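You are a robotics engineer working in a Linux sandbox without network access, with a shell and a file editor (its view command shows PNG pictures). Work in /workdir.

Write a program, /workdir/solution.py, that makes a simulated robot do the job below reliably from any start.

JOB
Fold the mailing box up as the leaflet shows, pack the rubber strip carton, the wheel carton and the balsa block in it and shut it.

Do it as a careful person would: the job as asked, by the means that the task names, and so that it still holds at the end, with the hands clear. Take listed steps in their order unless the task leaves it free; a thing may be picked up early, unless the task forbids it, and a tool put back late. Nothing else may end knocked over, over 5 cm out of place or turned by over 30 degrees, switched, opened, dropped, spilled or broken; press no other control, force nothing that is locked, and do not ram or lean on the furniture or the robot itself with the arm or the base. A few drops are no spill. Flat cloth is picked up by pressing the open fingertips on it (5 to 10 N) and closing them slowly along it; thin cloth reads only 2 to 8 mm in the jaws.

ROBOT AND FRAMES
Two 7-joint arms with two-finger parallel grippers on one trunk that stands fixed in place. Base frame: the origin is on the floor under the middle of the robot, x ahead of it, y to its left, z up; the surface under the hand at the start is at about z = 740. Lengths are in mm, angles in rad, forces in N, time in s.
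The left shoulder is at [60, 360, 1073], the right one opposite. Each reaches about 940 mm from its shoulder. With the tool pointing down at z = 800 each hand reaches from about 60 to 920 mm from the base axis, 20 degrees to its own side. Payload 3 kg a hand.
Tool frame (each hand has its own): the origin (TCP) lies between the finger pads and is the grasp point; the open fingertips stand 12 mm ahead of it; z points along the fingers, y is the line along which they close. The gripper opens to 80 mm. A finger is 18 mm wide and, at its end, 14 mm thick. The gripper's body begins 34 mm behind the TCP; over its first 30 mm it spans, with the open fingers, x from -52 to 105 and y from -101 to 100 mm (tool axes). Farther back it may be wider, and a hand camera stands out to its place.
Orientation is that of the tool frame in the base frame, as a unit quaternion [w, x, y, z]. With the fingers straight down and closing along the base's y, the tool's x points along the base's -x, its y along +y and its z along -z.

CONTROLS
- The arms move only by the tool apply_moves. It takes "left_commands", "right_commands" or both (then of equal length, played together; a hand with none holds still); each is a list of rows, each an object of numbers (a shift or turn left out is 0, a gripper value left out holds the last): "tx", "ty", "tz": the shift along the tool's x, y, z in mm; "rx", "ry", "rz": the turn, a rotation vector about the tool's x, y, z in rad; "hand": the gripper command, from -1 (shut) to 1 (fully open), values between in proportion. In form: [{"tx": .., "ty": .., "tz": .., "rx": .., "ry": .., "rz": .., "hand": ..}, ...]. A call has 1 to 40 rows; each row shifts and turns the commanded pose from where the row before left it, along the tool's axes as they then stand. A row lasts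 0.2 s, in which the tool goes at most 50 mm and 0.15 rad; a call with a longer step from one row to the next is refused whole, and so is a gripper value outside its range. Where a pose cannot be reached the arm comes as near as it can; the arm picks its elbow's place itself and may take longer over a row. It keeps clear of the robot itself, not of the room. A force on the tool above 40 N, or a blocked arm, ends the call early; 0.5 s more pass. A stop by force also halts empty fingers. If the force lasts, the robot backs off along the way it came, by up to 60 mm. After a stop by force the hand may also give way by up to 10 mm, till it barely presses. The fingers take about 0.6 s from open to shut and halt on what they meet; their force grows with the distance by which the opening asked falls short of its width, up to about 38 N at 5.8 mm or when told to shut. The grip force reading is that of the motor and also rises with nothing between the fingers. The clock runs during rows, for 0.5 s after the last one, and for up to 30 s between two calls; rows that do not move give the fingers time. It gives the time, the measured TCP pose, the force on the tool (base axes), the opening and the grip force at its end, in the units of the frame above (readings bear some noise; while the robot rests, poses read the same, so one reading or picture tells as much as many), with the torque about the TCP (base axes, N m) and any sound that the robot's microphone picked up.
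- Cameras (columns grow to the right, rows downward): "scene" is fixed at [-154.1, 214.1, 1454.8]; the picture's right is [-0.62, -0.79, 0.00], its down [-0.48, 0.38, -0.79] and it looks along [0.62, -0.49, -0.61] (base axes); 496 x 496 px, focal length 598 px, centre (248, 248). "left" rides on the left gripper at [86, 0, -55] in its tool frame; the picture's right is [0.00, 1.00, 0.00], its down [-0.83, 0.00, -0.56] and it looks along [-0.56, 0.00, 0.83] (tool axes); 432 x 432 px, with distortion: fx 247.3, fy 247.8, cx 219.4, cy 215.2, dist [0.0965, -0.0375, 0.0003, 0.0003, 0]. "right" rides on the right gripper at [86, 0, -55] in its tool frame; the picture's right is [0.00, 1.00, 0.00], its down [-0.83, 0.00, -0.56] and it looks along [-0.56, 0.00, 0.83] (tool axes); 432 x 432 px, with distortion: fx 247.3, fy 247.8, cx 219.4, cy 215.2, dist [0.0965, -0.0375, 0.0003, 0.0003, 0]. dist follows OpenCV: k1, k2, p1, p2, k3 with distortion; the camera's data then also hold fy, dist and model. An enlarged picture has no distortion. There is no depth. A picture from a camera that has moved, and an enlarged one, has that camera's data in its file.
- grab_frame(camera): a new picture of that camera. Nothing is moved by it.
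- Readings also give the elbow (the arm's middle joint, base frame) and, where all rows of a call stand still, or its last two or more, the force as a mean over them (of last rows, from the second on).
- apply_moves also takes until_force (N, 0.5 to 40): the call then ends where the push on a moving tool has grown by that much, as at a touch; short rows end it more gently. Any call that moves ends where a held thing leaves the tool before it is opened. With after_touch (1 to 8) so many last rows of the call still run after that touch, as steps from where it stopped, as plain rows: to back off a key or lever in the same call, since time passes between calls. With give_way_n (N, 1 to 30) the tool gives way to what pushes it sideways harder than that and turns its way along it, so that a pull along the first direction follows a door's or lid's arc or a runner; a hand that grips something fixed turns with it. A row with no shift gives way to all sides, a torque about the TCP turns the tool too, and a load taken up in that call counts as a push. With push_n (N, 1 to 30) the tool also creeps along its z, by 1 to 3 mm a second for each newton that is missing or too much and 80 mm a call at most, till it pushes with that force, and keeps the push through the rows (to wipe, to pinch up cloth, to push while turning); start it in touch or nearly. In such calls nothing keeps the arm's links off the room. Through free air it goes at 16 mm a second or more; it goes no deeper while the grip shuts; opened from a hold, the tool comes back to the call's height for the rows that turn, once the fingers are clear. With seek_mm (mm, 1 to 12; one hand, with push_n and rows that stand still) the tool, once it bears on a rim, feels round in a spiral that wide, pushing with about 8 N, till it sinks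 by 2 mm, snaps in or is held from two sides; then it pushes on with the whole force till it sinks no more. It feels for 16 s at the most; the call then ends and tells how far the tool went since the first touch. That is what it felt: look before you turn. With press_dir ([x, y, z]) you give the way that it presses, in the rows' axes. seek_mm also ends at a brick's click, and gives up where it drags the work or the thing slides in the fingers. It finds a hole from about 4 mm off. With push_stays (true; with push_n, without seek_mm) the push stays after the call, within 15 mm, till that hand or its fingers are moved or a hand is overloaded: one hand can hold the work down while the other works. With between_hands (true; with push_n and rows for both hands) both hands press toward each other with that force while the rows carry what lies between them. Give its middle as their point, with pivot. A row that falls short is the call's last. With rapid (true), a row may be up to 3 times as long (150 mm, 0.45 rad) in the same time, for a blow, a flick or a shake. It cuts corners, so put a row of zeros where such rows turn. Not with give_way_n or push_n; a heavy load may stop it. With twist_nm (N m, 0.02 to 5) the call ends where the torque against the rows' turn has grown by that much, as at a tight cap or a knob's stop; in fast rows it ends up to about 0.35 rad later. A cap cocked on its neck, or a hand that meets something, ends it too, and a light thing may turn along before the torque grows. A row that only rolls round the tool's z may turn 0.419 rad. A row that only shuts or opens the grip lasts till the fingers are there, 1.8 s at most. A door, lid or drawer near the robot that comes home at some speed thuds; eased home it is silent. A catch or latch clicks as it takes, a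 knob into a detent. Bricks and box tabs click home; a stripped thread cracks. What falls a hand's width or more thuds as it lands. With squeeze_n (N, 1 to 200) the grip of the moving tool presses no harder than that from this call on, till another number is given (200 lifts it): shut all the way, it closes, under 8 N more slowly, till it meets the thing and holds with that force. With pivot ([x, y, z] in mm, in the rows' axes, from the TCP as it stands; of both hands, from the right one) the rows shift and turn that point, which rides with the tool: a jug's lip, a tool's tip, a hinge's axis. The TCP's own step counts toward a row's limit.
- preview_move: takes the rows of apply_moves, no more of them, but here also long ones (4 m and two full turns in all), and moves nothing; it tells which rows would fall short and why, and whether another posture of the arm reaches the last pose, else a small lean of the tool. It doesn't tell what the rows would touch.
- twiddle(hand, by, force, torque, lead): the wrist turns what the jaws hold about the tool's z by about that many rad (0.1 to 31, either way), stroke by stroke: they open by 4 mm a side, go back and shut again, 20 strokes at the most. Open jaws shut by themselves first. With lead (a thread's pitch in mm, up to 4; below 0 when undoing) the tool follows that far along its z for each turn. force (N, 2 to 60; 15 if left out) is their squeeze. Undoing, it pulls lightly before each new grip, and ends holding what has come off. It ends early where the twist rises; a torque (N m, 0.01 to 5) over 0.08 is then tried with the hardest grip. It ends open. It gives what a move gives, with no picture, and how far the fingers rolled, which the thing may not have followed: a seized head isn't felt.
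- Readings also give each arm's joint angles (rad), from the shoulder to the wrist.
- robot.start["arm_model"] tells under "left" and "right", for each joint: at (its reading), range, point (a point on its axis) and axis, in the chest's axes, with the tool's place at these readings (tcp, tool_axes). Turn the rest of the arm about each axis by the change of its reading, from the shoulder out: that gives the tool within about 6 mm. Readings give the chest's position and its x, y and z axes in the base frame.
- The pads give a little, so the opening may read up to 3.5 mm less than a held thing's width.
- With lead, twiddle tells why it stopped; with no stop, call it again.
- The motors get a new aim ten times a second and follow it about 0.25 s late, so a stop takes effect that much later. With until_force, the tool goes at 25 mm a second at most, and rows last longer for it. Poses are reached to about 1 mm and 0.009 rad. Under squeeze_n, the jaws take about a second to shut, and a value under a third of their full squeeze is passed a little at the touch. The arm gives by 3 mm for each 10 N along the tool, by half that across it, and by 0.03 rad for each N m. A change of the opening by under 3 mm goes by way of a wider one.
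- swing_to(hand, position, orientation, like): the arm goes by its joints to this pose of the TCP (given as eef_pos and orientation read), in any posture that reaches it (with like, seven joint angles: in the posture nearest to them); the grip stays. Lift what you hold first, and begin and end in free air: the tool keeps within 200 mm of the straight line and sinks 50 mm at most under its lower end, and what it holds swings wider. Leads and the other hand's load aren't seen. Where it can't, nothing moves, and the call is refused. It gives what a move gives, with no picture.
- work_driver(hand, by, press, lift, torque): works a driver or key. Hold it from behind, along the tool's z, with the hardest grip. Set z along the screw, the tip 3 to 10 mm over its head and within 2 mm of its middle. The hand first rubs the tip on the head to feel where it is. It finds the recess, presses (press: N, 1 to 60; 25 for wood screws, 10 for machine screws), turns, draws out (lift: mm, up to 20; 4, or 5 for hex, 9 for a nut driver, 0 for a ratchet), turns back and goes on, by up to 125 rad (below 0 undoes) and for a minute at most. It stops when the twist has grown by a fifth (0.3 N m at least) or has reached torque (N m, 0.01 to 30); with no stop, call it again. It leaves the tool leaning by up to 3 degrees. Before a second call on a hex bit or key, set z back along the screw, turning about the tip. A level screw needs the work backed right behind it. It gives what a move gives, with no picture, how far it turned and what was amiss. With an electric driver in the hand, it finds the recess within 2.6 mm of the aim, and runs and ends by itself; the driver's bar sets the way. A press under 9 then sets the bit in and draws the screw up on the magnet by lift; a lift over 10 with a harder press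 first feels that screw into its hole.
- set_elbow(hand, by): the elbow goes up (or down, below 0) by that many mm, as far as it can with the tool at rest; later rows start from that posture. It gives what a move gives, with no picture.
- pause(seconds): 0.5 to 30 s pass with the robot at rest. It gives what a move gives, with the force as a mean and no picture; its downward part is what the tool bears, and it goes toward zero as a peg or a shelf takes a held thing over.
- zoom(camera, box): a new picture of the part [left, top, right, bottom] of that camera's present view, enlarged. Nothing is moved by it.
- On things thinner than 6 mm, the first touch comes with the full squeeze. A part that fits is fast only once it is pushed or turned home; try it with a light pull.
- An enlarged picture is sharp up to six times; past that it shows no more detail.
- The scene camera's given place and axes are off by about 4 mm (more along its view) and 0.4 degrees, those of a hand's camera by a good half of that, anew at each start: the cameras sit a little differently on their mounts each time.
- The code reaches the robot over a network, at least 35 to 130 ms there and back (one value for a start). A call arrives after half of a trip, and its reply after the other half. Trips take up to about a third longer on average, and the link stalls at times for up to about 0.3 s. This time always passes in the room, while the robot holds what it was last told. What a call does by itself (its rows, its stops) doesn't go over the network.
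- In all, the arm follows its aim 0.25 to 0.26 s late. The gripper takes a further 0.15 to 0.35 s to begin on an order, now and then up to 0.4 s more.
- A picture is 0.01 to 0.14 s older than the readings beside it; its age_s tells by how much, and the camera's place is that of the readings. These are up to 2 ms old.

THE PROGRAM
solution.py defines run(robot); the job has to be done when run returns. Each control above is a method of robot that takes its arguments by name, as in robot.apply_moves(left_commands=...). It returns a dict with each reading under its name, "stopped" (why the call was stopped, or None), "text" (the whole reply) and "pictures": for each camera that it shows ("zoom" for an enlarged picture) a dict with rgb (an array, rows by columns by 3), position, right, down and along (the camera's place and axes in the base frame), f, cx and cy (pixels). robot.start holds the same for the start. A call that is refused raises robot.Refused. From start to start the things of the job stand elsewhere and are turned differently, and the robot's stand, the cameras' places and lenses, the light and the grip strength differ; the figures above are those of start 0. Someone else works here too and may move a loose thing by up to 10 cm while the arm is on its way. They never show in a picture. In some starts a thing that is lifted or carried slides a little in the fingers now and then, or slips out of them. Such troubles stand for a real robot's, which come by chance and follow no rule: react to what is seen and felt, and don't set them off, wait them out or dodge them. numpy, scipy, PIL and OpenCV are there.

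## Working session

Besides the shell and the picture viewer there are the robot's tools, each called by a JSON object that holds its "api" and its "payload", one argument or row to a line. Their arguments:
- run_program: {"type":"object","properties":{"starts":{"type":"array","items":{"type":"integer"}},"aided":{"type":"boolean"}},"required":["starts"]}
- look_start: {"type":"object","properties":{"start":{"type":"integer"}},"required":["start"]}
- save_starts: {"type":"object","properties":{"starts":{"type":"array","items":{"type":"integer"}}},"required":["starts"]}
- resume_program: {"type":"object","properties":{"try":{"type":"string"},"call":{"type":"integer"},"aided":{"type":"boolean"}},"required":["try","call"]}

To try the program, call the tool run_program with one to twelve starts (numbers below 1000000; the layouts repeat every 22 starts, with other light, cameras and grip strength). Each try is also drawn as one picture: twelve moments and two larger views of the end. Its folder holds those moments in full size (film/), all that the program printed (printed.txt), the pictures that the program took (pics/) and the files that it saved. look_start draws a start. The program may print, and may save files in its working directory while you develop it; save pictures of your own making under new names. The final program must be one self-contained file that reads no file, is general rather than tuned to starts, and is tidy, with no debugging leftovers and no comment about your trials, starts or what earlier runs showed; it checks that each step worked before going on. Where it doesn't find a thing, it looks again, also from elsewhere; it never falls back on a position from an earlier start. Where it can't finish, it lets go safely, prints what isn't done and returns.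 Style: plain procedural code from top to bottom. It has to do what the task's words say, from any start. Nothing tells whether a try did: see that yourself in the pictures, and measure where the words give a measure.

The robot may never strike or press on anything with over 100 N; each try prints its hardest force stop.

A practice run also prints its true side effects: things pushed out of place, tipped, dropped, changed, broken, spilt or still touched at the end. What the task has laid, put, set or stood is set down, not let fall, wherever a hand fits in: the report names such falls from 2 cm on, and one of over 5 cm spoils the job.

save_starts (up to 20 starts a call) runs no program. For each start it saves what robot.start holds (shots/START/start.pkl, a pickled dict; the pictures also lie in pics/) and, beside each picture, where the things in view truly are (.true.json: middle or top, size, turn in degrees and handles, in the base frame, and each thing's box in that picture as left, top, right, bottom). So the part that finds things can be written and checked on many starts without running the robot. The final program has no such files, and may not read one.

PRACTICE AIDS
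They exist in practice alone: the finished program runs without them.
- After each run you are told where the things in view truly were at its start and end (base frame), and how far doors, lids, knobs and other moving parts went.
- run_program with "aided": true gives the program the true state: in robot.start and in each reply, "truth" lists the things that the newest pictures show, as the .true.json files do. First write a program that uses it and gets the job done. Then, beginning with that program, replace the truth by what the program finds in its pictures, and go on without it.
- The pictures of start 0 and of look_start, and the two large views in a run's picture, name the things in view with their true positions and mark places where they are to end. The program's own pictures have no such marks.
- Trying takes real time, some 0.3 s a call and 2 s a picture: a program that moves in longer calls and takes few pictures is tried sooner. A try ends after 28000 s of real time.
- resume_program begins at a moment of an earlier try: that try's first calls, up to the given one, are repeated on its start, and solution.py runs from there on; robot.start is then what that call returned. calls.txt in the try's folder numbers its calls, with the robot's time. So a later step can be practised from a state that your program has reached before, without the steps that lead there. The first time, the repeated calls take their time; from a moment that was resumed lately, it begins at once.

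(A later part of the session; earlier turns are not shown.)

View /tmp/m0.png

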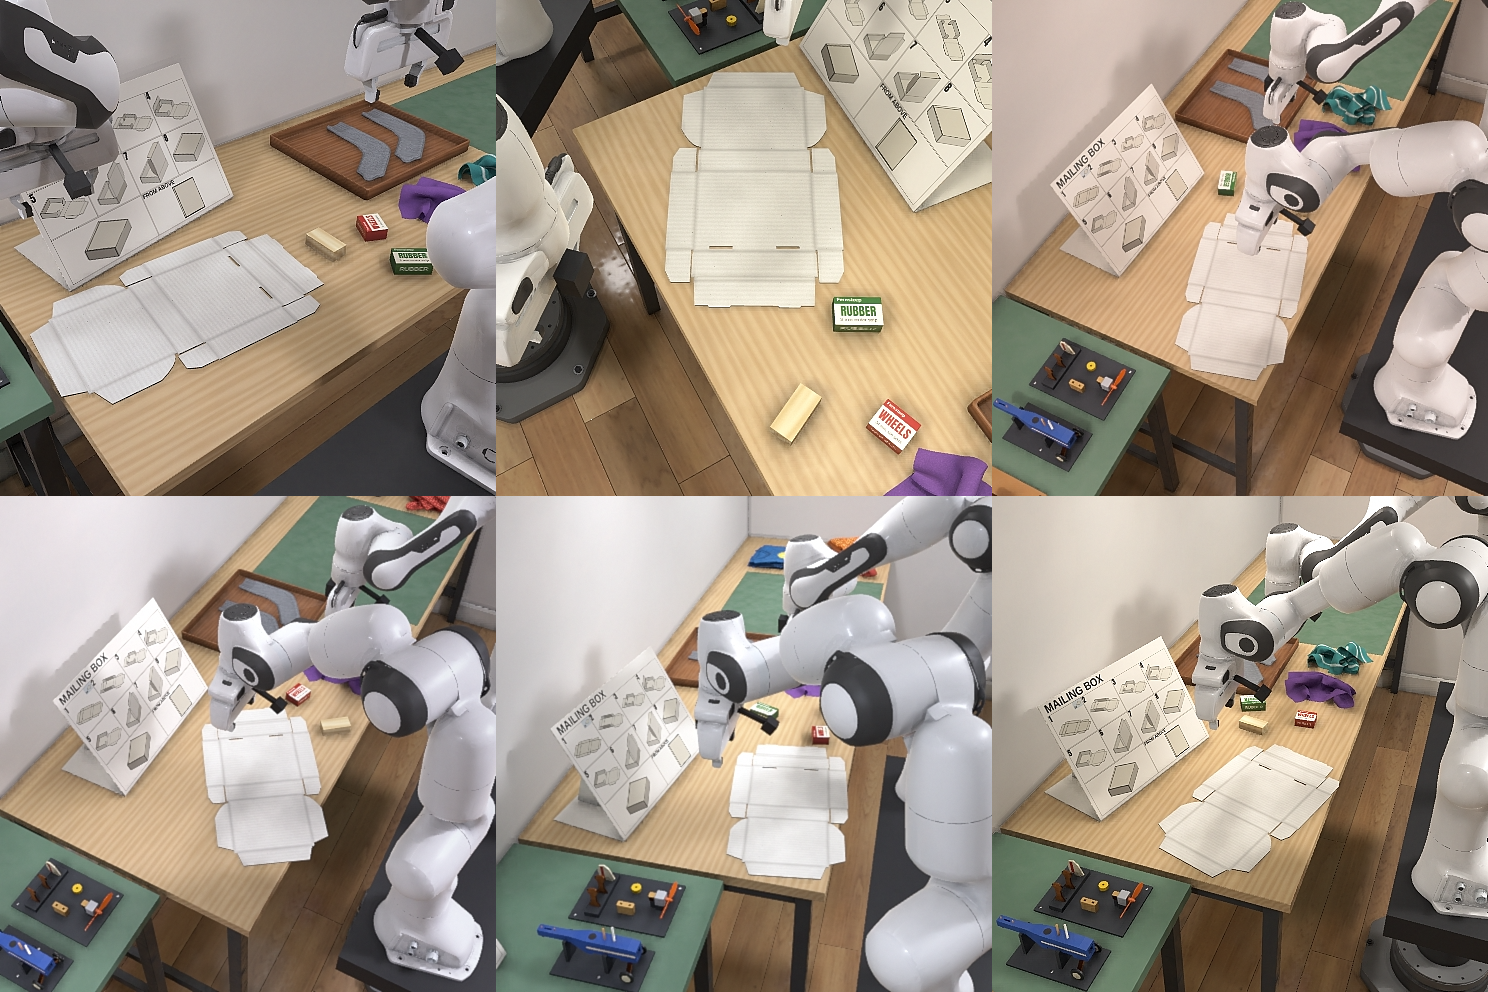

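View /tmp/m1.png

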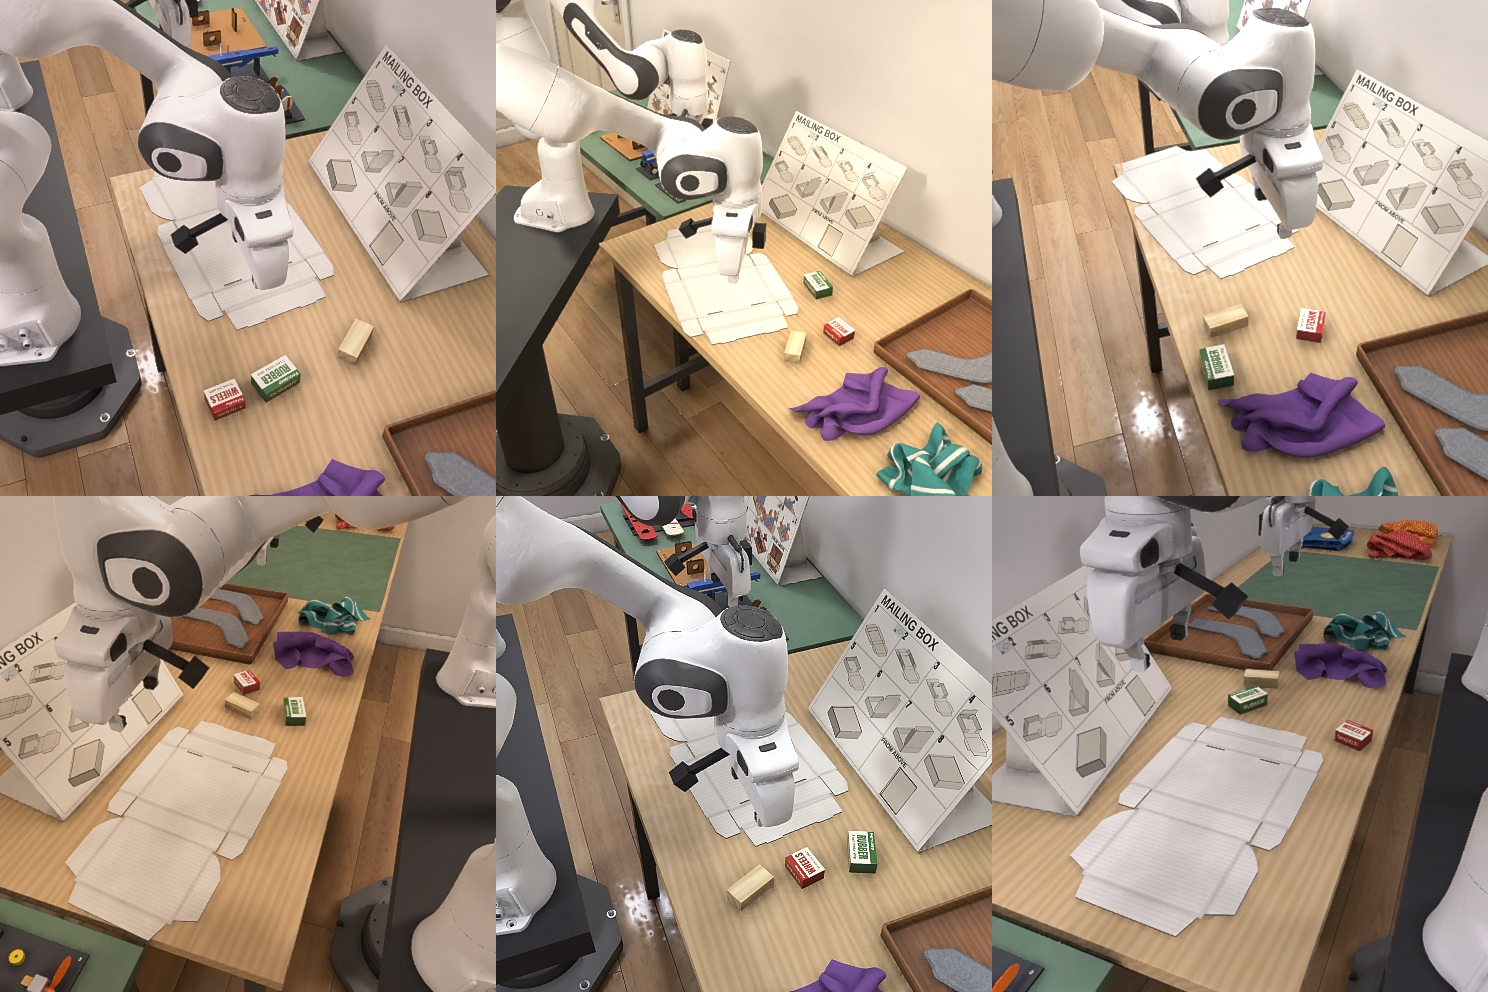

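View /tmp/m2.png

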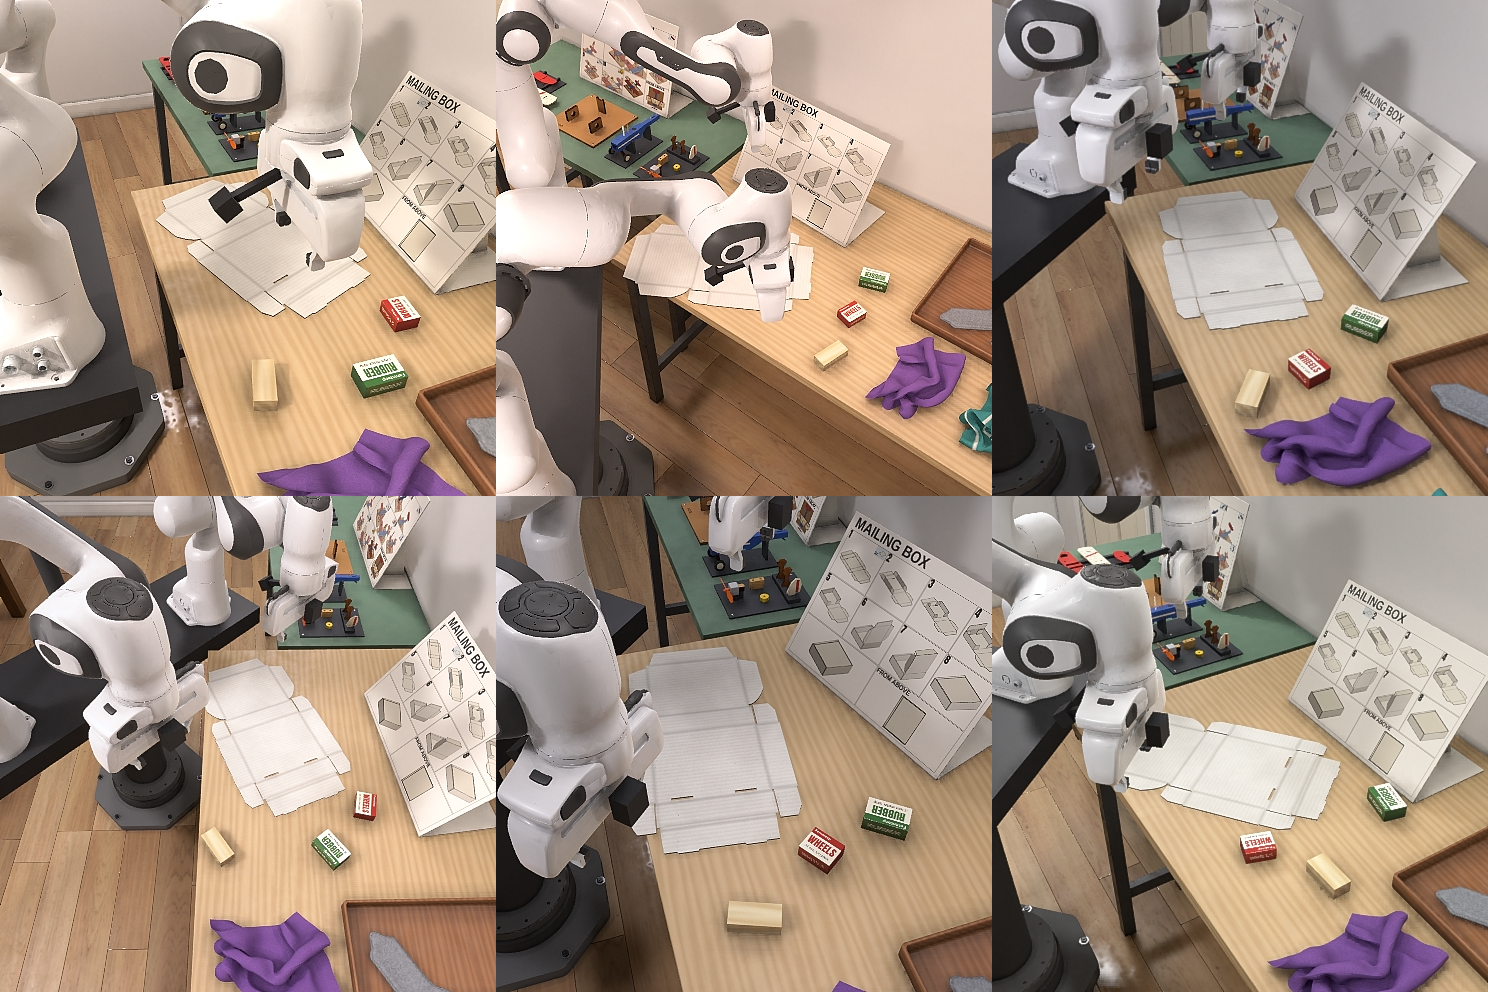

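View /tmp/m3.png

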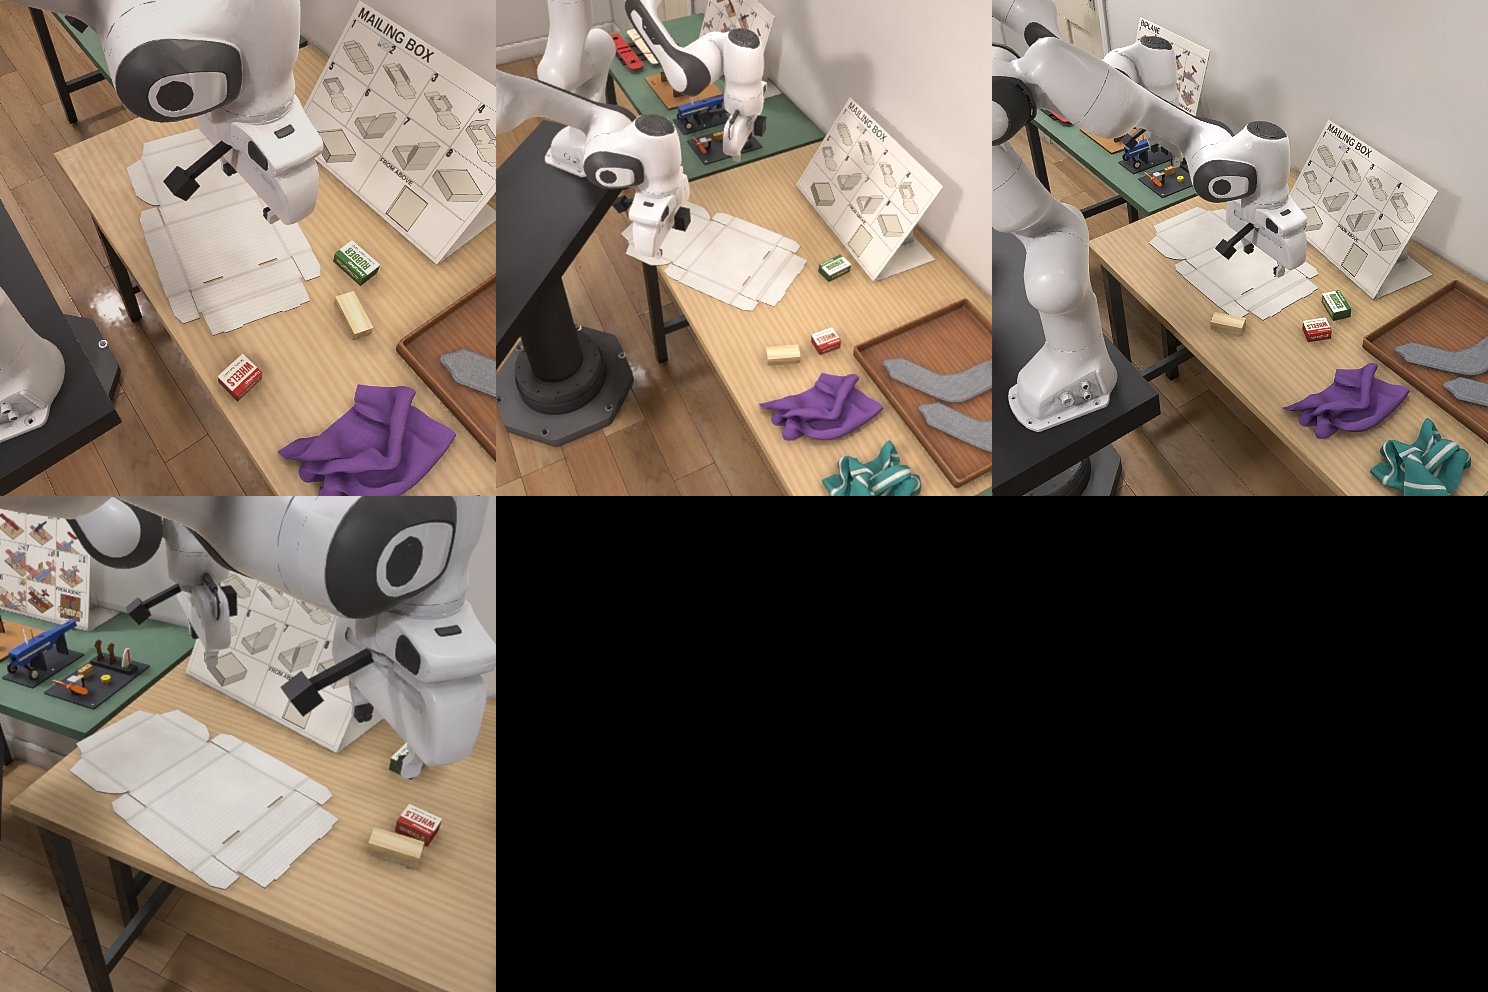

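```bash
cd /workdir; cat > solution.py <<'EOF'
import numpy as np, json
from PIL import Image
def run(robot):
    print(json.dumps(robot.start.get('truth'), default=str))
    for i,b in enumerate([[280,0,496,216],[300,20,400,120],[360,40,460,140],[410,70,496,156],[290,80,390,180],[350,110,450,210],[396,140,496,240],[360,180,460,280]]):
        r=robot.zoom(camera='scene', box=b)
        print(r['pictures'].keys(), r['pictures']['zoom']['rgb'].shape)
    for b in [[120,130,320,330],[130,230,230,330],[220,220,320,320],[130,140,230,240],[210,140,310,240]]:
        r=robot.zoom(camera='scene', box=b)
    print(r['text'])
    print([m for m in dir(robot) if not m.startswith('_')])
EOF
```

```text
(no output)
```

{"api": "run_program", "payload": {
  "starts": [16],
  "aided": true
}}

```text
start 16: the program ran to its end; ended at 2 s after 13 calls; force stops 0; side effects: none; picture: runs/003_start16/film.png
truly, at the start (base frame, mm): mailing box middle [522.0, 160.0, 741.0], turned 37.0 degrees; rubber strip carton middle [836.0, 184.0, 754.0], turned -172.0 degrees; mailing box inside top [521.0, 162.0, 743.0], turned 37.0 degrees; wheel carton middle [767.0, 80.0, 753.0], turned -11.0 degrees; balsa block middle [729.0, -65.0, 752.0], turned -156.0 degrees; mailing box left front ear middle [491.0, 5.0, 741.0], turned to -0.0 degrees (shut 90.0, open 0.0); mailing box inner wall middle [615.0, 39.0, 741.0], turned to 0.0 degrees (shut 90.0, open 0.0); mailing box wall top middle [599.0, 59.0, 741.0], turned to -0.0 degrees (shut 90.0, open 0.0); mailing box right back ear middle [555.0, 313.0, 741.0], turned to 0.0 degrees (shut 90.0, open 0.0); mailing box front wall middle [584.0, 79.0, 741.0], turned to -0.0 degrees (shut 90.0, open 0.0);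 mailing box right lid wing middle [486.0, 386.0, 741.0], turned to 0.0 degrees (shut 90.0, open 0.0); mailing box back wall middle [460.0, 241.0, 741.0], turned to -0.0 degrees (shut 90.0, open 0.0); mailing box lid middle [401.0, 318.0, 741.0], turned to 0.0 degrees (shut 90.0, open 0.0); mailing box right side middle [617.0, 233.0, 741.0], turned to 0.0 degrees (shut 90.0, open 0.0); box leaflet middle [738.0, 488.0, 873.0], turned -27.0 degrees; mailing box left side middle [427.0, 88.0, 741.0], turned to 0.0 degrees (shut 90.0, open 0.0)
truly, at the end (base frame, mm): mailing box middle [522.0, 160.0, 741.0], turned 37.0 degrees; rubber strip carton middle [836.0, 184.0, 754.0], turned -172.0 degrees; mailing box inside top [521.0, 162.0, 743.0], turned 37.0 degrees; wheel carton middle [767.0, 80.0, 753.0], turned -11.0 degrees; balsa block middle [729.0, -65.0, 752.0], turned -156.0 degrees; mailing box left front ear middle [491.0, 5.0, 741.0], turned to -0.0 degrees (shut 90.0, open 0.0); mailing box inner wall middle [615.0, 39.0, 741.0], turned to 0.0 degrees (shut 90.0, open 0.0); mailing box wall top middle [599.0, 59.0, 741.0], turned to -0.0 degrees (shut 90.0, open 0.0); mailing box right back ear middle [555.0, 313.0, 741.0], turned to 0.0 degrees (shut 90.0, open 0.0); mailing box front wall middle [584.0, 79.0, 741.0], turned to -0.0 degrees (shut 90.0, open 0.0); mailing box right lid wing middle [486.0, 386.0, 741.0], turned to 0.0 degrees (shut 90.0, open 0.0); mailing box back wall middle [460.0, 241.0, 741.0], turned to -0.0 degrees (shut 90.0, open 0.0); mailing box lid middle [401.0, 318.0, 741.0], turned to 0.0 degrees (shut 90.0, open 0.0); mailing box right side middle [617.0, 233.0, 741.0], turned to 0.0 degrees (shut 90.0, open 0.0); box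 leaflet middle [738.0, 488.0, 873.0], turned -27.0 degrees; mailing box left side middle [427.0, 88.0, 741.0], turned to 0.0 degrees (shut 90.0, open 0.0)
truly, parts that move: mailing box left front ear turns from 90 (shut) to 0 (open) degrees: -0 at the start, -0 to -0 on the way, -0 at the end; mailing box inner wall turns from 90 (shut) to 0 (open) degrees: 0 at the start, 0 to 0 on the way, 0 at the end; mailing box wall top turns from 90 (shut) to 0 (open) degrees: -0 at the start, -0 to -0 on the way, -0 at the end; mailing box right back ear turns from 90 (shut) to 0 (open) degrees: 0 at the start, 0 to 0 on the way, 0 at the end; mailing box front wall turns from 90 (shut) to 0 (open) degrees: -0 at the start, -0 to -0 on the way, -0 at the end; mailing box right lid wing turns from 90 (shut) to 0 (open) degrees: 0 at the start, 0 to 0 on the way, 0 at the end; mailing box back wall turns from 90 (shut) to 0 (open) degrees: -0 at the start, -0 to -0 on the way, -0 at the end; mailing box lid turns from 90 (shut) to 0 (open) degrees: 0 at the start, 0 to 0 on the way, 0 at the end
ot_top_z": [740.0, 765.0]}, {"name": "mailing box left front ear", "centre": [491.0, 5.0, 741.0], "handles": [[512.0, -7.0, 741.0]], "moves": "turns", "axis": [-0.79, -0.61, 0.0], "pivot": [473.0, 27.0, 741.0], "now": -0.0, "shut_open": [90.0, 0.0]}, {"name": "mailing box inner wall", "centre": [615.0, 39.0, 741.0], "handles": [[623.0, 27.0, 741.0]], "moves": "turns", "axis": [-0.79, -0.61, 0.0], "pivot": [601.0, 56.0, 741.0], "now": 0.0, "shut_open": [90.0, 0.0]}, {"name": "mailing box wall top", "centre": [599.0, 59.0, 741.0], "moves": "turns", "axis": [-0.79, -0.61, 0.0], "pivot": [597.0, 62.0, 741.0], "now": -0.0, "shut_open": [90.0, 0.0]}, {"name": "mailing box right back ear",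 "centre": [555.0, 313.0, 741.0], "handles": [[540.0, 325.0, 741.0]], "moves": "turns", "axis": [0.79, 0.61, 0.0], "pivot": [571.0, 293.0, 741.0], "now": 0.0, "shut_open": [90.0, 0.0]}, {"name": "mailing box front wall", "centre": [584.0, 79.0, 741.0], "moves": "turns", "axis": [-0.79, -0.61, 0.0], "pivot": [570.0, 97.0, 741.0], "now": -0.0, "shut_open": [90.0, 0.0]}, {"name": "mailing box right lid wing", "centre": [486.0, 386.0, 741.0], "handles": [[490.0, 402.0, 741.0]], "moves": "turns", "axis": [0.61, -0.79, 0.0], "pivot": [474.0, 374.0, 741.0], "now": 0.0, "shut_open": [90.0, 0.0]}, {"name": "mailing box back wall", "centre": [460.0, 241.0, 741.0], "moves": "turns", "axis": [0.79, 0.61, 0.0], "pivot": [474.0, 223.0, 741.0], "now": -0.0, "shut_open": [90.0, 0.0]}, {"name": "mailing box lid", "centre": [401.0, 318.0, 741.0], "moves": "turns", "axis": [0.79, 0.61, 0.0], "pivot": [446.0, 259.0, 741.0], "now": 0.0, "shut_open": [90.0, 0.0]}, {"name": "mailing box right side", "centre": [617.0, 233.0, 741.0], "moves": "turns", "axis": [0.61, -0.79, 0.0], "pivot": [599.0, 219.0, 741.0], "now": 0.0, "shut_open": [90.0, 0.0]}, {"name": "box leaflet", "centre": [738.0, 488.0, 873.0], "size": [420.0, 193.0, 265.0], "yaw": -27.0, "tilt": 0, "foot_top_z": [740.0, 1005.0]}, {"name": "mailing box left side", "centre": [427.0, 88.0, 741.0], "moves": "turns", "axis": [-0.61, 0.79, 0.0], "pivot": [445.0, 102.0, 741.0], "now": 0.0, "shut_open": [90.0, 0.0]}]
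dict_keys(['zoom']) (496, 496, 3)
dict_keys(['zoom']) (496, 496, 3)
dict_keys(['zoom']) (496, 496, 3)
dict_keys(['zoom']) (496, 496, 3)
dict_keys(['zoom']) (496, 496, 3)
dict_keys(['zoom']) (496, 496, 3)
dict_keys(['zoom']) (496, 496, 3)
dict_keys(['zoom']) (496, 496, 3)
4.96 times; it has an f, cx and cy of its own
['Refused', 'start']
```

```bash
cd /workdir; ls -R runs/003_start16; cat runs/003_start16/calls.txt; python3 -c "
import glob, numpy as np
from PIL import Image
f=sorted(glob.glob('runs/003_start16/pics/*zoom*.png'))
ims=[np.array(Image.open(x).convert('RGB').resize((496,496))) for x in f]
Image.fromarray(np.vstack([np.hstack(ims[0:3]),np.hstack(ims[3:6])])).save('/tmp/a.png')
Image.fromarray(np.vstack([np.hstack(ims[6:9]),np.hstack(ims[9:12])])).save('/tmp/b.png')
"
```

```text
runs/003_start16:
calls.txt
film
film.png
pics
printed.txt
solution.py

runs/003_start16/film:
00_0s.png
01_0s.png
02_0s.png
03_0s.png
04_0s.png
05_0s.png
06_2s.png
07_2s.png
08_2s.png
09_2s.png
10_2s.png
11_2s.png

runs/003_start16/pics:
000_left.json
000_left.png
000_right.json
000_right.png
000_scene.json
000_scene.png
001_zoom.json
001_zoom.png
002_zoom.json
002_zoom.png
003_zoom.json
003_zoom.png
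004_zoom.json
004_zoom.png
005_zoom.json
005_zoom.png
006_zoom.json
006_zoom.png
007_zoom.json
007_zoom.png
008_zoom.json
008_zoom.png
009_zoom.json
009_zoom.png
010_zoom.json
010_zoom.png
011_zoom.json
011_zoom.png
012_zoom.json
012_zoom.png
013_zoom.json
013_zoom.png
1 0.1 s zoom
2 0.2 s zoom
3 0.3 s zoom
4 0.5 s zoom
5 0.6 s zoom
6 0.7 s zoom
7 0.8 s zoom
8 1.0 s zoom
9 1.1 s zoom
10 1.2 s zoom
11 1.3 s zoom
12 1.5 s zoom
13 1.6 s zoom
```

View /tmp/a.png

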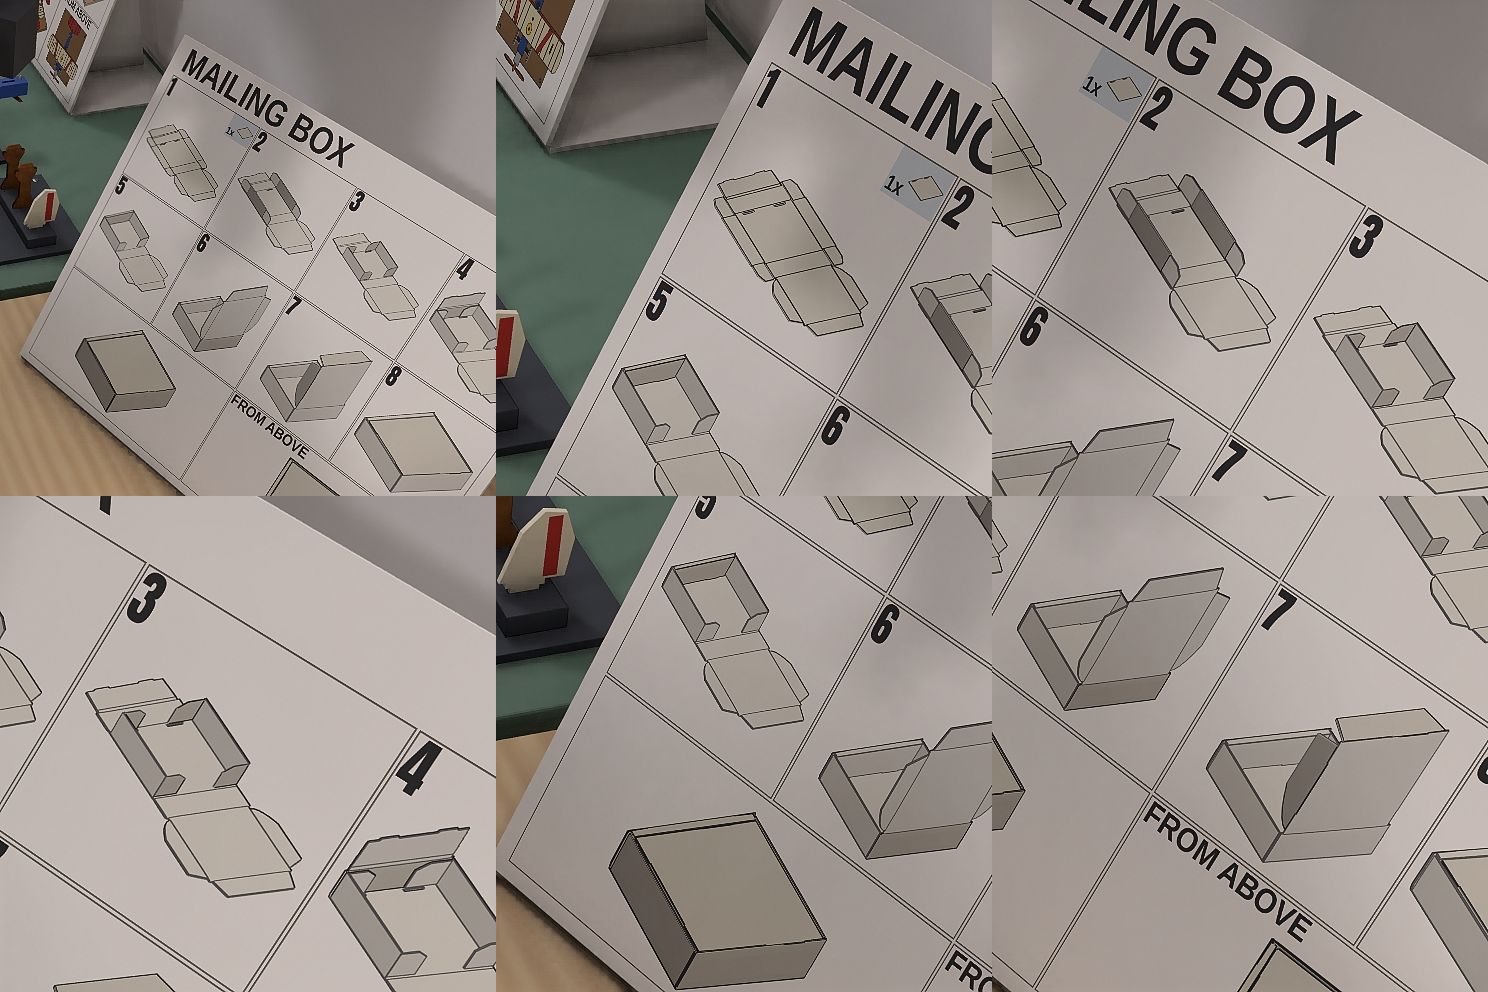

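View /tmp/b.png

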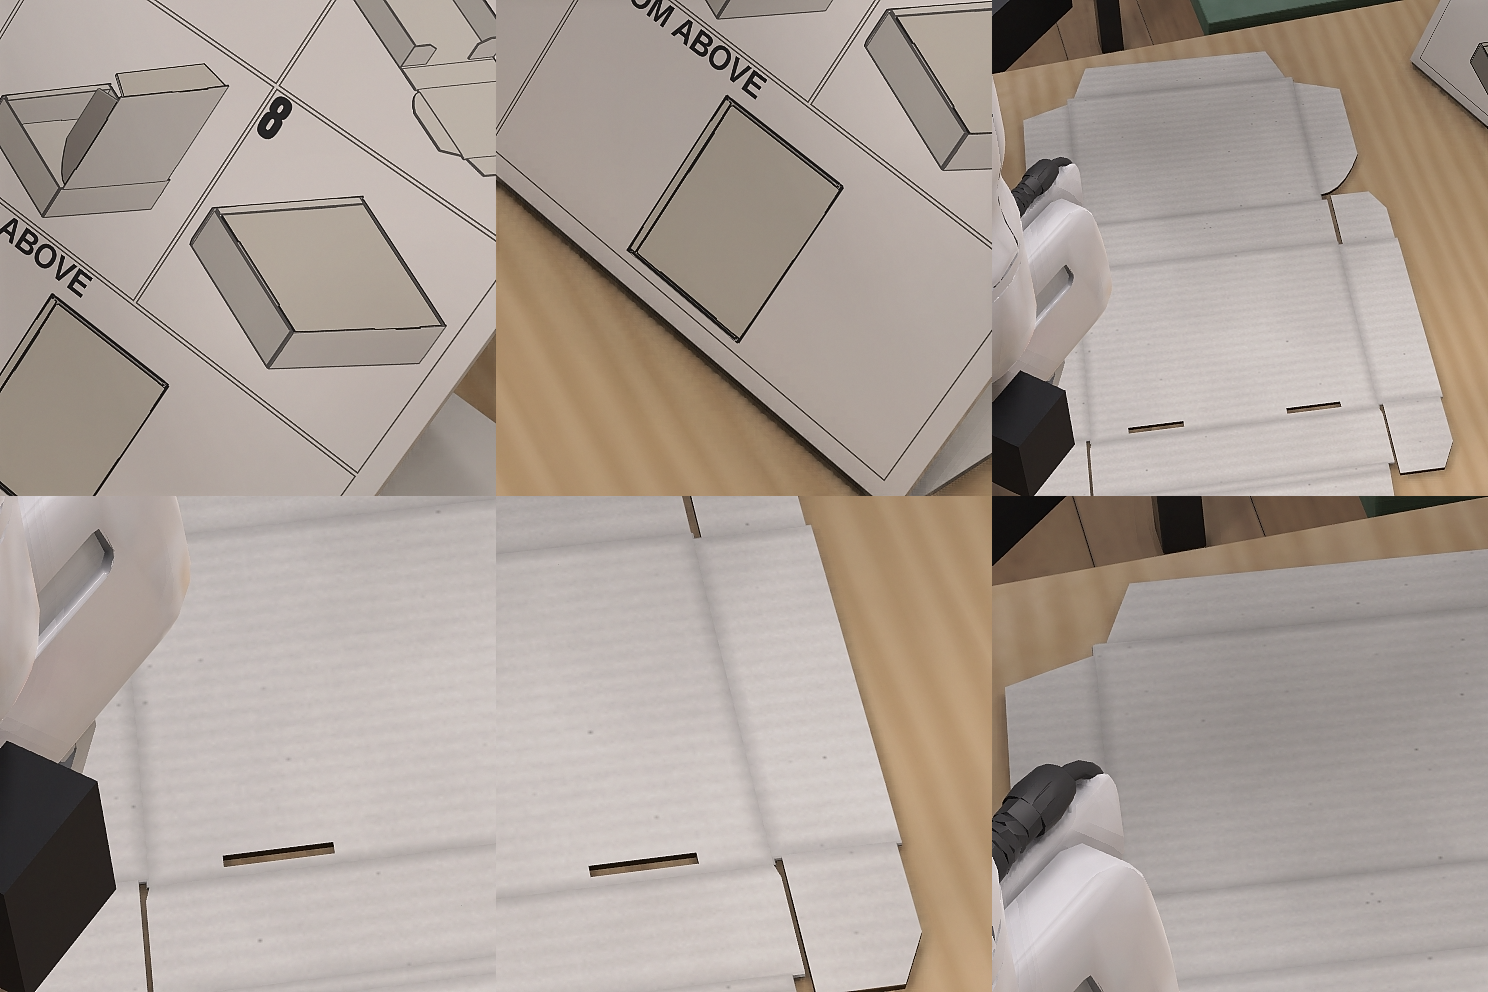

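```bash
cd /workdir; cat > /tmp/geo.py <<'EOF'
import json, glob, numpy as np, collections
acc=collections.defaultdict(list)
for i in range(22):
    d={}
    for f in glob.glob(f'shots/{i}/pics/*.true.json'):
        for x in json.load(open(f))['things']: d[x['name']]=x
    b=d['mailing box']; c=np.array(b['centre'][:2]); a=np.radians(b['yaw'])
    if 'mailing box lid' in d:
        v=np.array(d['mailing box lid']['centre'][:2])-c; a=np.arctan2(v[1],v[0])-np.pi/2
    R=np.array([[np.cos(a),-np.sin(a)],[np.sin(a),np.cos(a)]])
    for n,x in d.items():
        if n.startswith('mailing') and 'pivot' in x:
            for k in ['pivot','centre']: acc[n,k].append(R.T@(np.array(x[k][:2])-c))
            if 'handles' in x: acc[n,'h'].append(R.T@(np.array(x['handles'][0][:2])-c))
            acc[n,'ax'].append(R.T@np.array(x['axis'][:2]))
    s=f"{i} yaw {np.degrees(a):.0f} c {c} robot_in_box {np.round(R.T@(-c))}"
    if 'box leaflet' in d:
        l=d['box leaflet']; s+=f" leaflet {np.round(R.T@(np.array(l['centre'][:2])-c))} lyaw {l['yaw']-np.degrees(a):.0f} ({l['yaw']})"
    s+=' items '+' '.join(str(np.round(R.T@(np.array(d[n]['centre'][:2])-c))) for n in ['rubber strip carton','wheel carton','balsa block'] if n in d)
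    print(s)
for n in sorted(set(k[0] for k in acc)):
    print(n[12:], {k:np.round(np.mean(acc[n,k],0),1).tolist() for k in ['pivot','centre','h','ax'] if (n,k) in acc}, len(acc[n,'pivot']))
EOF
python3 /tmp/geo.py
```

```text
0 yaw -5 c [ 507. -232.] robot_in_box [-525.  188.] items [-141. -341.] [ -20. -355.] [ -11. -242.]
1 yaw 15 c [621.  83.] robot_in_box [-621.   85.] leaflet [261. 227.] lyaw -65 (-50.0) items [ 151. -192.] [ 188. -358.] [  56. -342.]
2 yaw 15 c [524. 206.] robot_in_box [-559.  -67.] items [ 110. -272.] [-102. -369.] [-119. -241.]
3 yaw 34 c [547.  98.] robot_in_box [-507.  228.] items [  18. -263.] [-134. -207.] [-213.  -80.]
4 yaw 9 c [ 387. -299.] robot_in_box [-336.  356.] items [  82. -321.] [ -77. -219.] [-107. -344.]
5 yaw -17 c [510. 196.] robot_in_box [-432. -334.] items [ 248. -295.] [  79. -313.] [ 181. -204.]
6 yaw 6 c [ 459. -314.] robot_in_box [-423.  361.] items [ -75. -298.] [-168. -298.] [  84. -290.]
7 yaw 27 c [571.  80.] robot_in_box [-544.  191.] items [212. -62.] [ 188. -235.] [  76. -249.]
8 yaw 14 c [570. 191.] robot_in_box [-600.  -44.] items [-218. -370.] [ -24. -379.] [-147. -285.]
9 yaw -6 c [555. 170.] robot_in_box [-536. -222.] leaflet [276. -32.] lyaw -91 (-97.0) items [ -94. -278.] [  51. -338.] [  24. -251.]
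10 yaw 6 c [ 545. -247.] robot_in_box [-517.  301.] items [  64. -275.] [ -41. -259.] [-142. -253.]
11 yaw -1 c [481. 175.] robot_in_box [-477. -185.] items [  59. -242.] [-173. -200.] [  68. -341.]
12 yaw 20 c [ 489. -255.] robot_in_box [-370.  409.] items [-102. -340.] [  34. -280.] [-245. -237.]
13 yaw 75 c [544. 217.] robot_in_box [-350.  470.] leaflet [ 300. -142.] lyaw -125 (-50.0) items [ -15. -336.] [-134. -282.] [-263. -238.]
14 yaw 35 c [584. 175.] robot_in_box [-578.  195.] leaflet [305.  54.] lyaw -84 (-49.0) items [ 174. -231.] [  46. -318.] [ -56. -350.]
15 yaw 67 c [576. 118.] robot_in_box [-335.  483.] items [ -18. -293.] [ 105. -233.] [-236. -194.]
16 yaw 37 c [522. 160.] robot_in_box [-512.  190.] leaflet [371. 129.] lyaw -64 (-27.0) items [ 264. -172.] [ 146. -212.] [  28. -304.]
17 yaw 84 c [615. 152.] robot_in_box [-219.  594.] items [ -11. -286.] [-205.  -98.] [-226. -229.]
18 yaw -12 c [ 481. -321.] robot_in_box [-539.  209.] items [ 198. -139.] [ -76. -264.] [ 143. -231.]
19 yaw 78 c [595.  86.] robot_in_box [-211.  563.] items [  93. -251.] [-131. -333.] [-216. -264.]
20 yaw 1 c [ 564. -282.] robot_in_box [-558.  293.] items [  67. -255.] [ -27. -285.] [-169. -140.]
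21 yaw 30 c [531. 131.] robot_in_box [-526.  151.] leaflet [329. 134.] lyaw -92 (-62.0) items [ 290. -188.] [ 154. -278.] [  90. -275.]
back wall {'pivot': [-0.1, 79.1], 'centre': [0.0, 101.9], 'ax': [1.0, 0.0]} 21
front wall {'pivot': [0.1, -79.0], 'centre': [-0.0, -101.7], 'ax': [-1.0, -0.0]} 15
inner wall {'pivot': [-0.2, -130.7], 'centre': [-0.1, -153.0], 'h': [-0.3, -167.1], 'ax': [-1.0, -0.0]} 12
left back ear {'pivot': [-119.9, 75.7], 'centre': [-119.0, 101.2], 'h': [-109.9, 120.3], 'ax': [1.0, 0.0]} 18
left front ear {'pivot': [-119.7, -75.6], 'centre': [-119.1, -104.1], 'h': [-109.8, -126.5], 'ax': [-1.0, -0.0]} 14
left lid wing {'pivot': [-92.0, 198.6], 'centre': [-109.1, 201.4], 'h': [-120.9, 211.6], 'ax': [-0.0, 1.0]} 16
left side {'pivot': [-96.6, 0.2], 'centre': [-119.1, 0.1], 'ax': [-0.0, 1.0]} 14
lid {'pivot': [-0.0, 124.2], 'centre': [0.0, 198.3], 'ax': [1.0, 0.0]} 22
lid flap {'pivot': [0.1, 272.2], 'centre': [0.1, 290.4], 'h': [0.3, 301.3], 'ax': [1.0, 0.0]} 14
right back ear {'pivot': [119.7, 75.6], 'centre': [118.9, 101.2], 'h': [114.7, 120.1], 'ax': [1.0, -0.0]} 19
right front ear {'pivot': [119.9, -75.6], 'centre': [119.0, -104.2], 'h': [114.8, -126.2], 'ax': [-1.0, -0.0]} 10
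right lid wing {'pivot': [92.0, 198.3], 'centre': [109.2, 201.1], 'h': [121.1, 211.3], 'ax': [0.0, -1.0]} 21
right side {'pivot': [96.4, -0.2], 'centre': [119.1, -0.1], 'ax': [0.0, -1.0]} 15
wall top {'pivot': [0.2, -124.0], 'centre': [0.1, -127.6], 'ax': [-1.0, -0.0]} 12
```

```bash
mkdir -p /workdir/dev; cd /workdir/dev; cat > lib0.py <<'EOF'
import numpy as np, json, cv2
from scipy.spatial.transform import Rotation as Rot
from PIL import Image
np.set_printoptions(precision=1, suppress=True, linewidth=160)
G = {}
def rv(v): return Rot.from_rotvec(v).as_matrix()
def Rz(d): return rv([0,0,np.radians(d)])
def Rx(d): return rv([np.radians(d),0,0])
def Ry(d): return rv([0,np.radians(d),0])
def V(*a): return np.array(a,float)
DOWN = np.diag([-1.,1,-1])
def note(r):
    if 'left_eef_pos' in r or 'right_eef_pos' in r: G['r'] = {**G.get('r',{}), **r}
    if r.get('truth'):
        for t in r['truth']: G.setdefault('T',{})[t['name'].replace('mailing box ','')] = t
    return r
def meas(h):
    r=G['r']; q=r[h+'_orientation']
    return np.array(r[h+'_eef_pos'],float), Rot.from_quat([q[1],q[2],q[3],q[0]]).as_matrix()
def force(h): return np.array(G['r'][h+'_ft_force'],float)
def init(robot):
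    G.clear(); G['robot']=robot; note(robot.start)
    if 'left_eef_pos' not in robot.start or 'right_eef_pos' not in robot.start: note(robot.pause(seconds=0.5))
def rows_between(a,b,n):
    out=[]; w=Rot.from_matrix(a[1].T@b[1]).as_rotvec()/n; R=a[1]; d=(b[0]-a[0])/n
    for i in range(n):
        t=R.T@d; out.append(dict(tx=float(t[0]),ty=float(t[1]),tz=float(t[2]),rx=float(w[0]),ry=float(w[1]),rz=float(w[2]))); R=R@rv(w)
    return out
def nsteps(a,b,step,turn):
    return max(1,int(np.ceil(max(np.linalg.norm(b[0]-a[0])/step, np.linalg.norm(Rot.from_matrix(a[1].T@b[1]).as_rotvec())/turn))))
def move(step=45,turn=0.14,grip=None,tail=0,**kw):
    """left=[(p,R),...], right=[...] in the base frame"""
    paths={h:kw.pop(h) for h in ('left','right') if h in kw}
    paths={h:([p] if isinstance(p,tuple) else p) for h,p in paths.items()}
    cur={h:meas(h) for h in paths}; rows={h:[] for h in paths}
    for i in range(max(len(p) for p in paths.values())):
        tg={h:p[min(i,len(p)-1)] for h,p in paths.items()}
        n=max(nsteps(cur[h],tg[h],step,turn) for h in paths)
        for h in paths: rows[h]+=rows_between(cur[h],tg[h],n); cur[h]=tg[h]
    for h in paths:
        rows[h]+=[dict(tx=0.0) for _ in range(tail)]
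        if grip is not None:
            g=grip.get(h) if isinstance(grip,dict) else grip
            if g is not None: rows[h][0]['hand']=float(g/40-1)
    N=len(next(iter(rows.values())))
    for i in range(0,N,40):
        r=note(G['robot'].apply_moves(**{h+'_commands':rows[h][i:i+40] for h in rows},**kw))
        if r['stopped']: print('  stopped:',r['stopped']); break
    return r
def grip(h,w,**kw):
    return note(G['robot'].apply_moves(**{h+'_commands':[dict(hand=float(w/40-1))]},**kw))
def frame(c): return note(G['robot'].grab_frame(camera=c))['pictures'][c]
def zoom(c,b): return note(G['robot'].zoom(camera=c,box=[int(x) for x in b]))['pictures']['zoom']
def true_box():
    b=G['T']['mailing box']; a=b['yaw']
    G['B']=(V(b['centre'][0],b['centre'][1],740),Rz(a)); return G['B']
def W(p,R=None):
    o,Q=G['B']
    return o+Q@np.array(p,float) if R is None else (o+Q@np.array(p,float),Q@R)
def inbox(p):
    o,Q=G['B']; return Q.T@(np.array(p,float)-o)
def project(pic,P):
    d=np.asarray(P,float)-pic['position']; z=d@pic['along']; x=d@pic['right']/z; y=d@pic['down']/z
    if pic.get('dist') is not None:
        k1,k2,p1,p2,k3=pic['dist']; r2=x*x+y*y; s=1+k1*r2+k2*r2**2+k3*r2**3
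        x,y=x*s+2*p1*x*y+p2*(r2+2*x*x), y*s+p1*(r2+2*y*y)+2*p2*x*y
    return np.stack([pic['cx']+pic['f']*x,pic['cy']+pic.get('fy',pic['f'])*y],-1)
def st(h,tag=''):
    p,R=meas(h); r=G['r']
    print(f"{tag} t={r['t']} {h} p={inbox(p)} F={G['B'][1].T@force(h)} w={r[h+'_grip_width']} gf={r[h+'_grasp_force']}", r.get('sound',''))
EOF
cat > e1.py <<'EOF'
def run(robot):
    init(robot); true_box()
    print(G['B'])
    # camera straight down
    Rc=DOWN@Ry(34.2)
    for y in (-80,60,200):
        R=G['B'][1]@Rc
        cam=W((0,y,330))
        r=move(left=(cam-R@V(86,0,-55),R))
        print(r['text'], list(r['pictures']))
        frame('left')
    zoom('left',[108,108,324,324])
    # right looks at left's fingers
    move(left=(V(520,60,1000),DOWN))
    Rr=Rz(90)@DOWN@Ry(-55.8)
    print(Rr)
    cam=V(520,-170,1010)
    r=move(right=(cam-Rr@V(86,0,-55),Rr)); print(r['text'])
    frame('right'); zoom('right',[144,144,288,288]); frame('scene')
    move(left=(V(520,60,1000),Rz(90)@DOWN))
    frame('right'); zoom('right',[144,144,288,288])
    r=grip('left',0); print(r['text'])
    zoom('right',[170,170,262,262]); frame('left')
    move(left=(V(520,60,1000),DOWN))
    zoom('right',[170,170,262,262])
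    print(meas('left'))
EOF
cat > mk <<'EOF'
#!/bin/sh
cat "$@" > /workdir/solution.py
EOF
chmod +x mk; ./mk lib0.py e1.py
```

```text
(no output)
```

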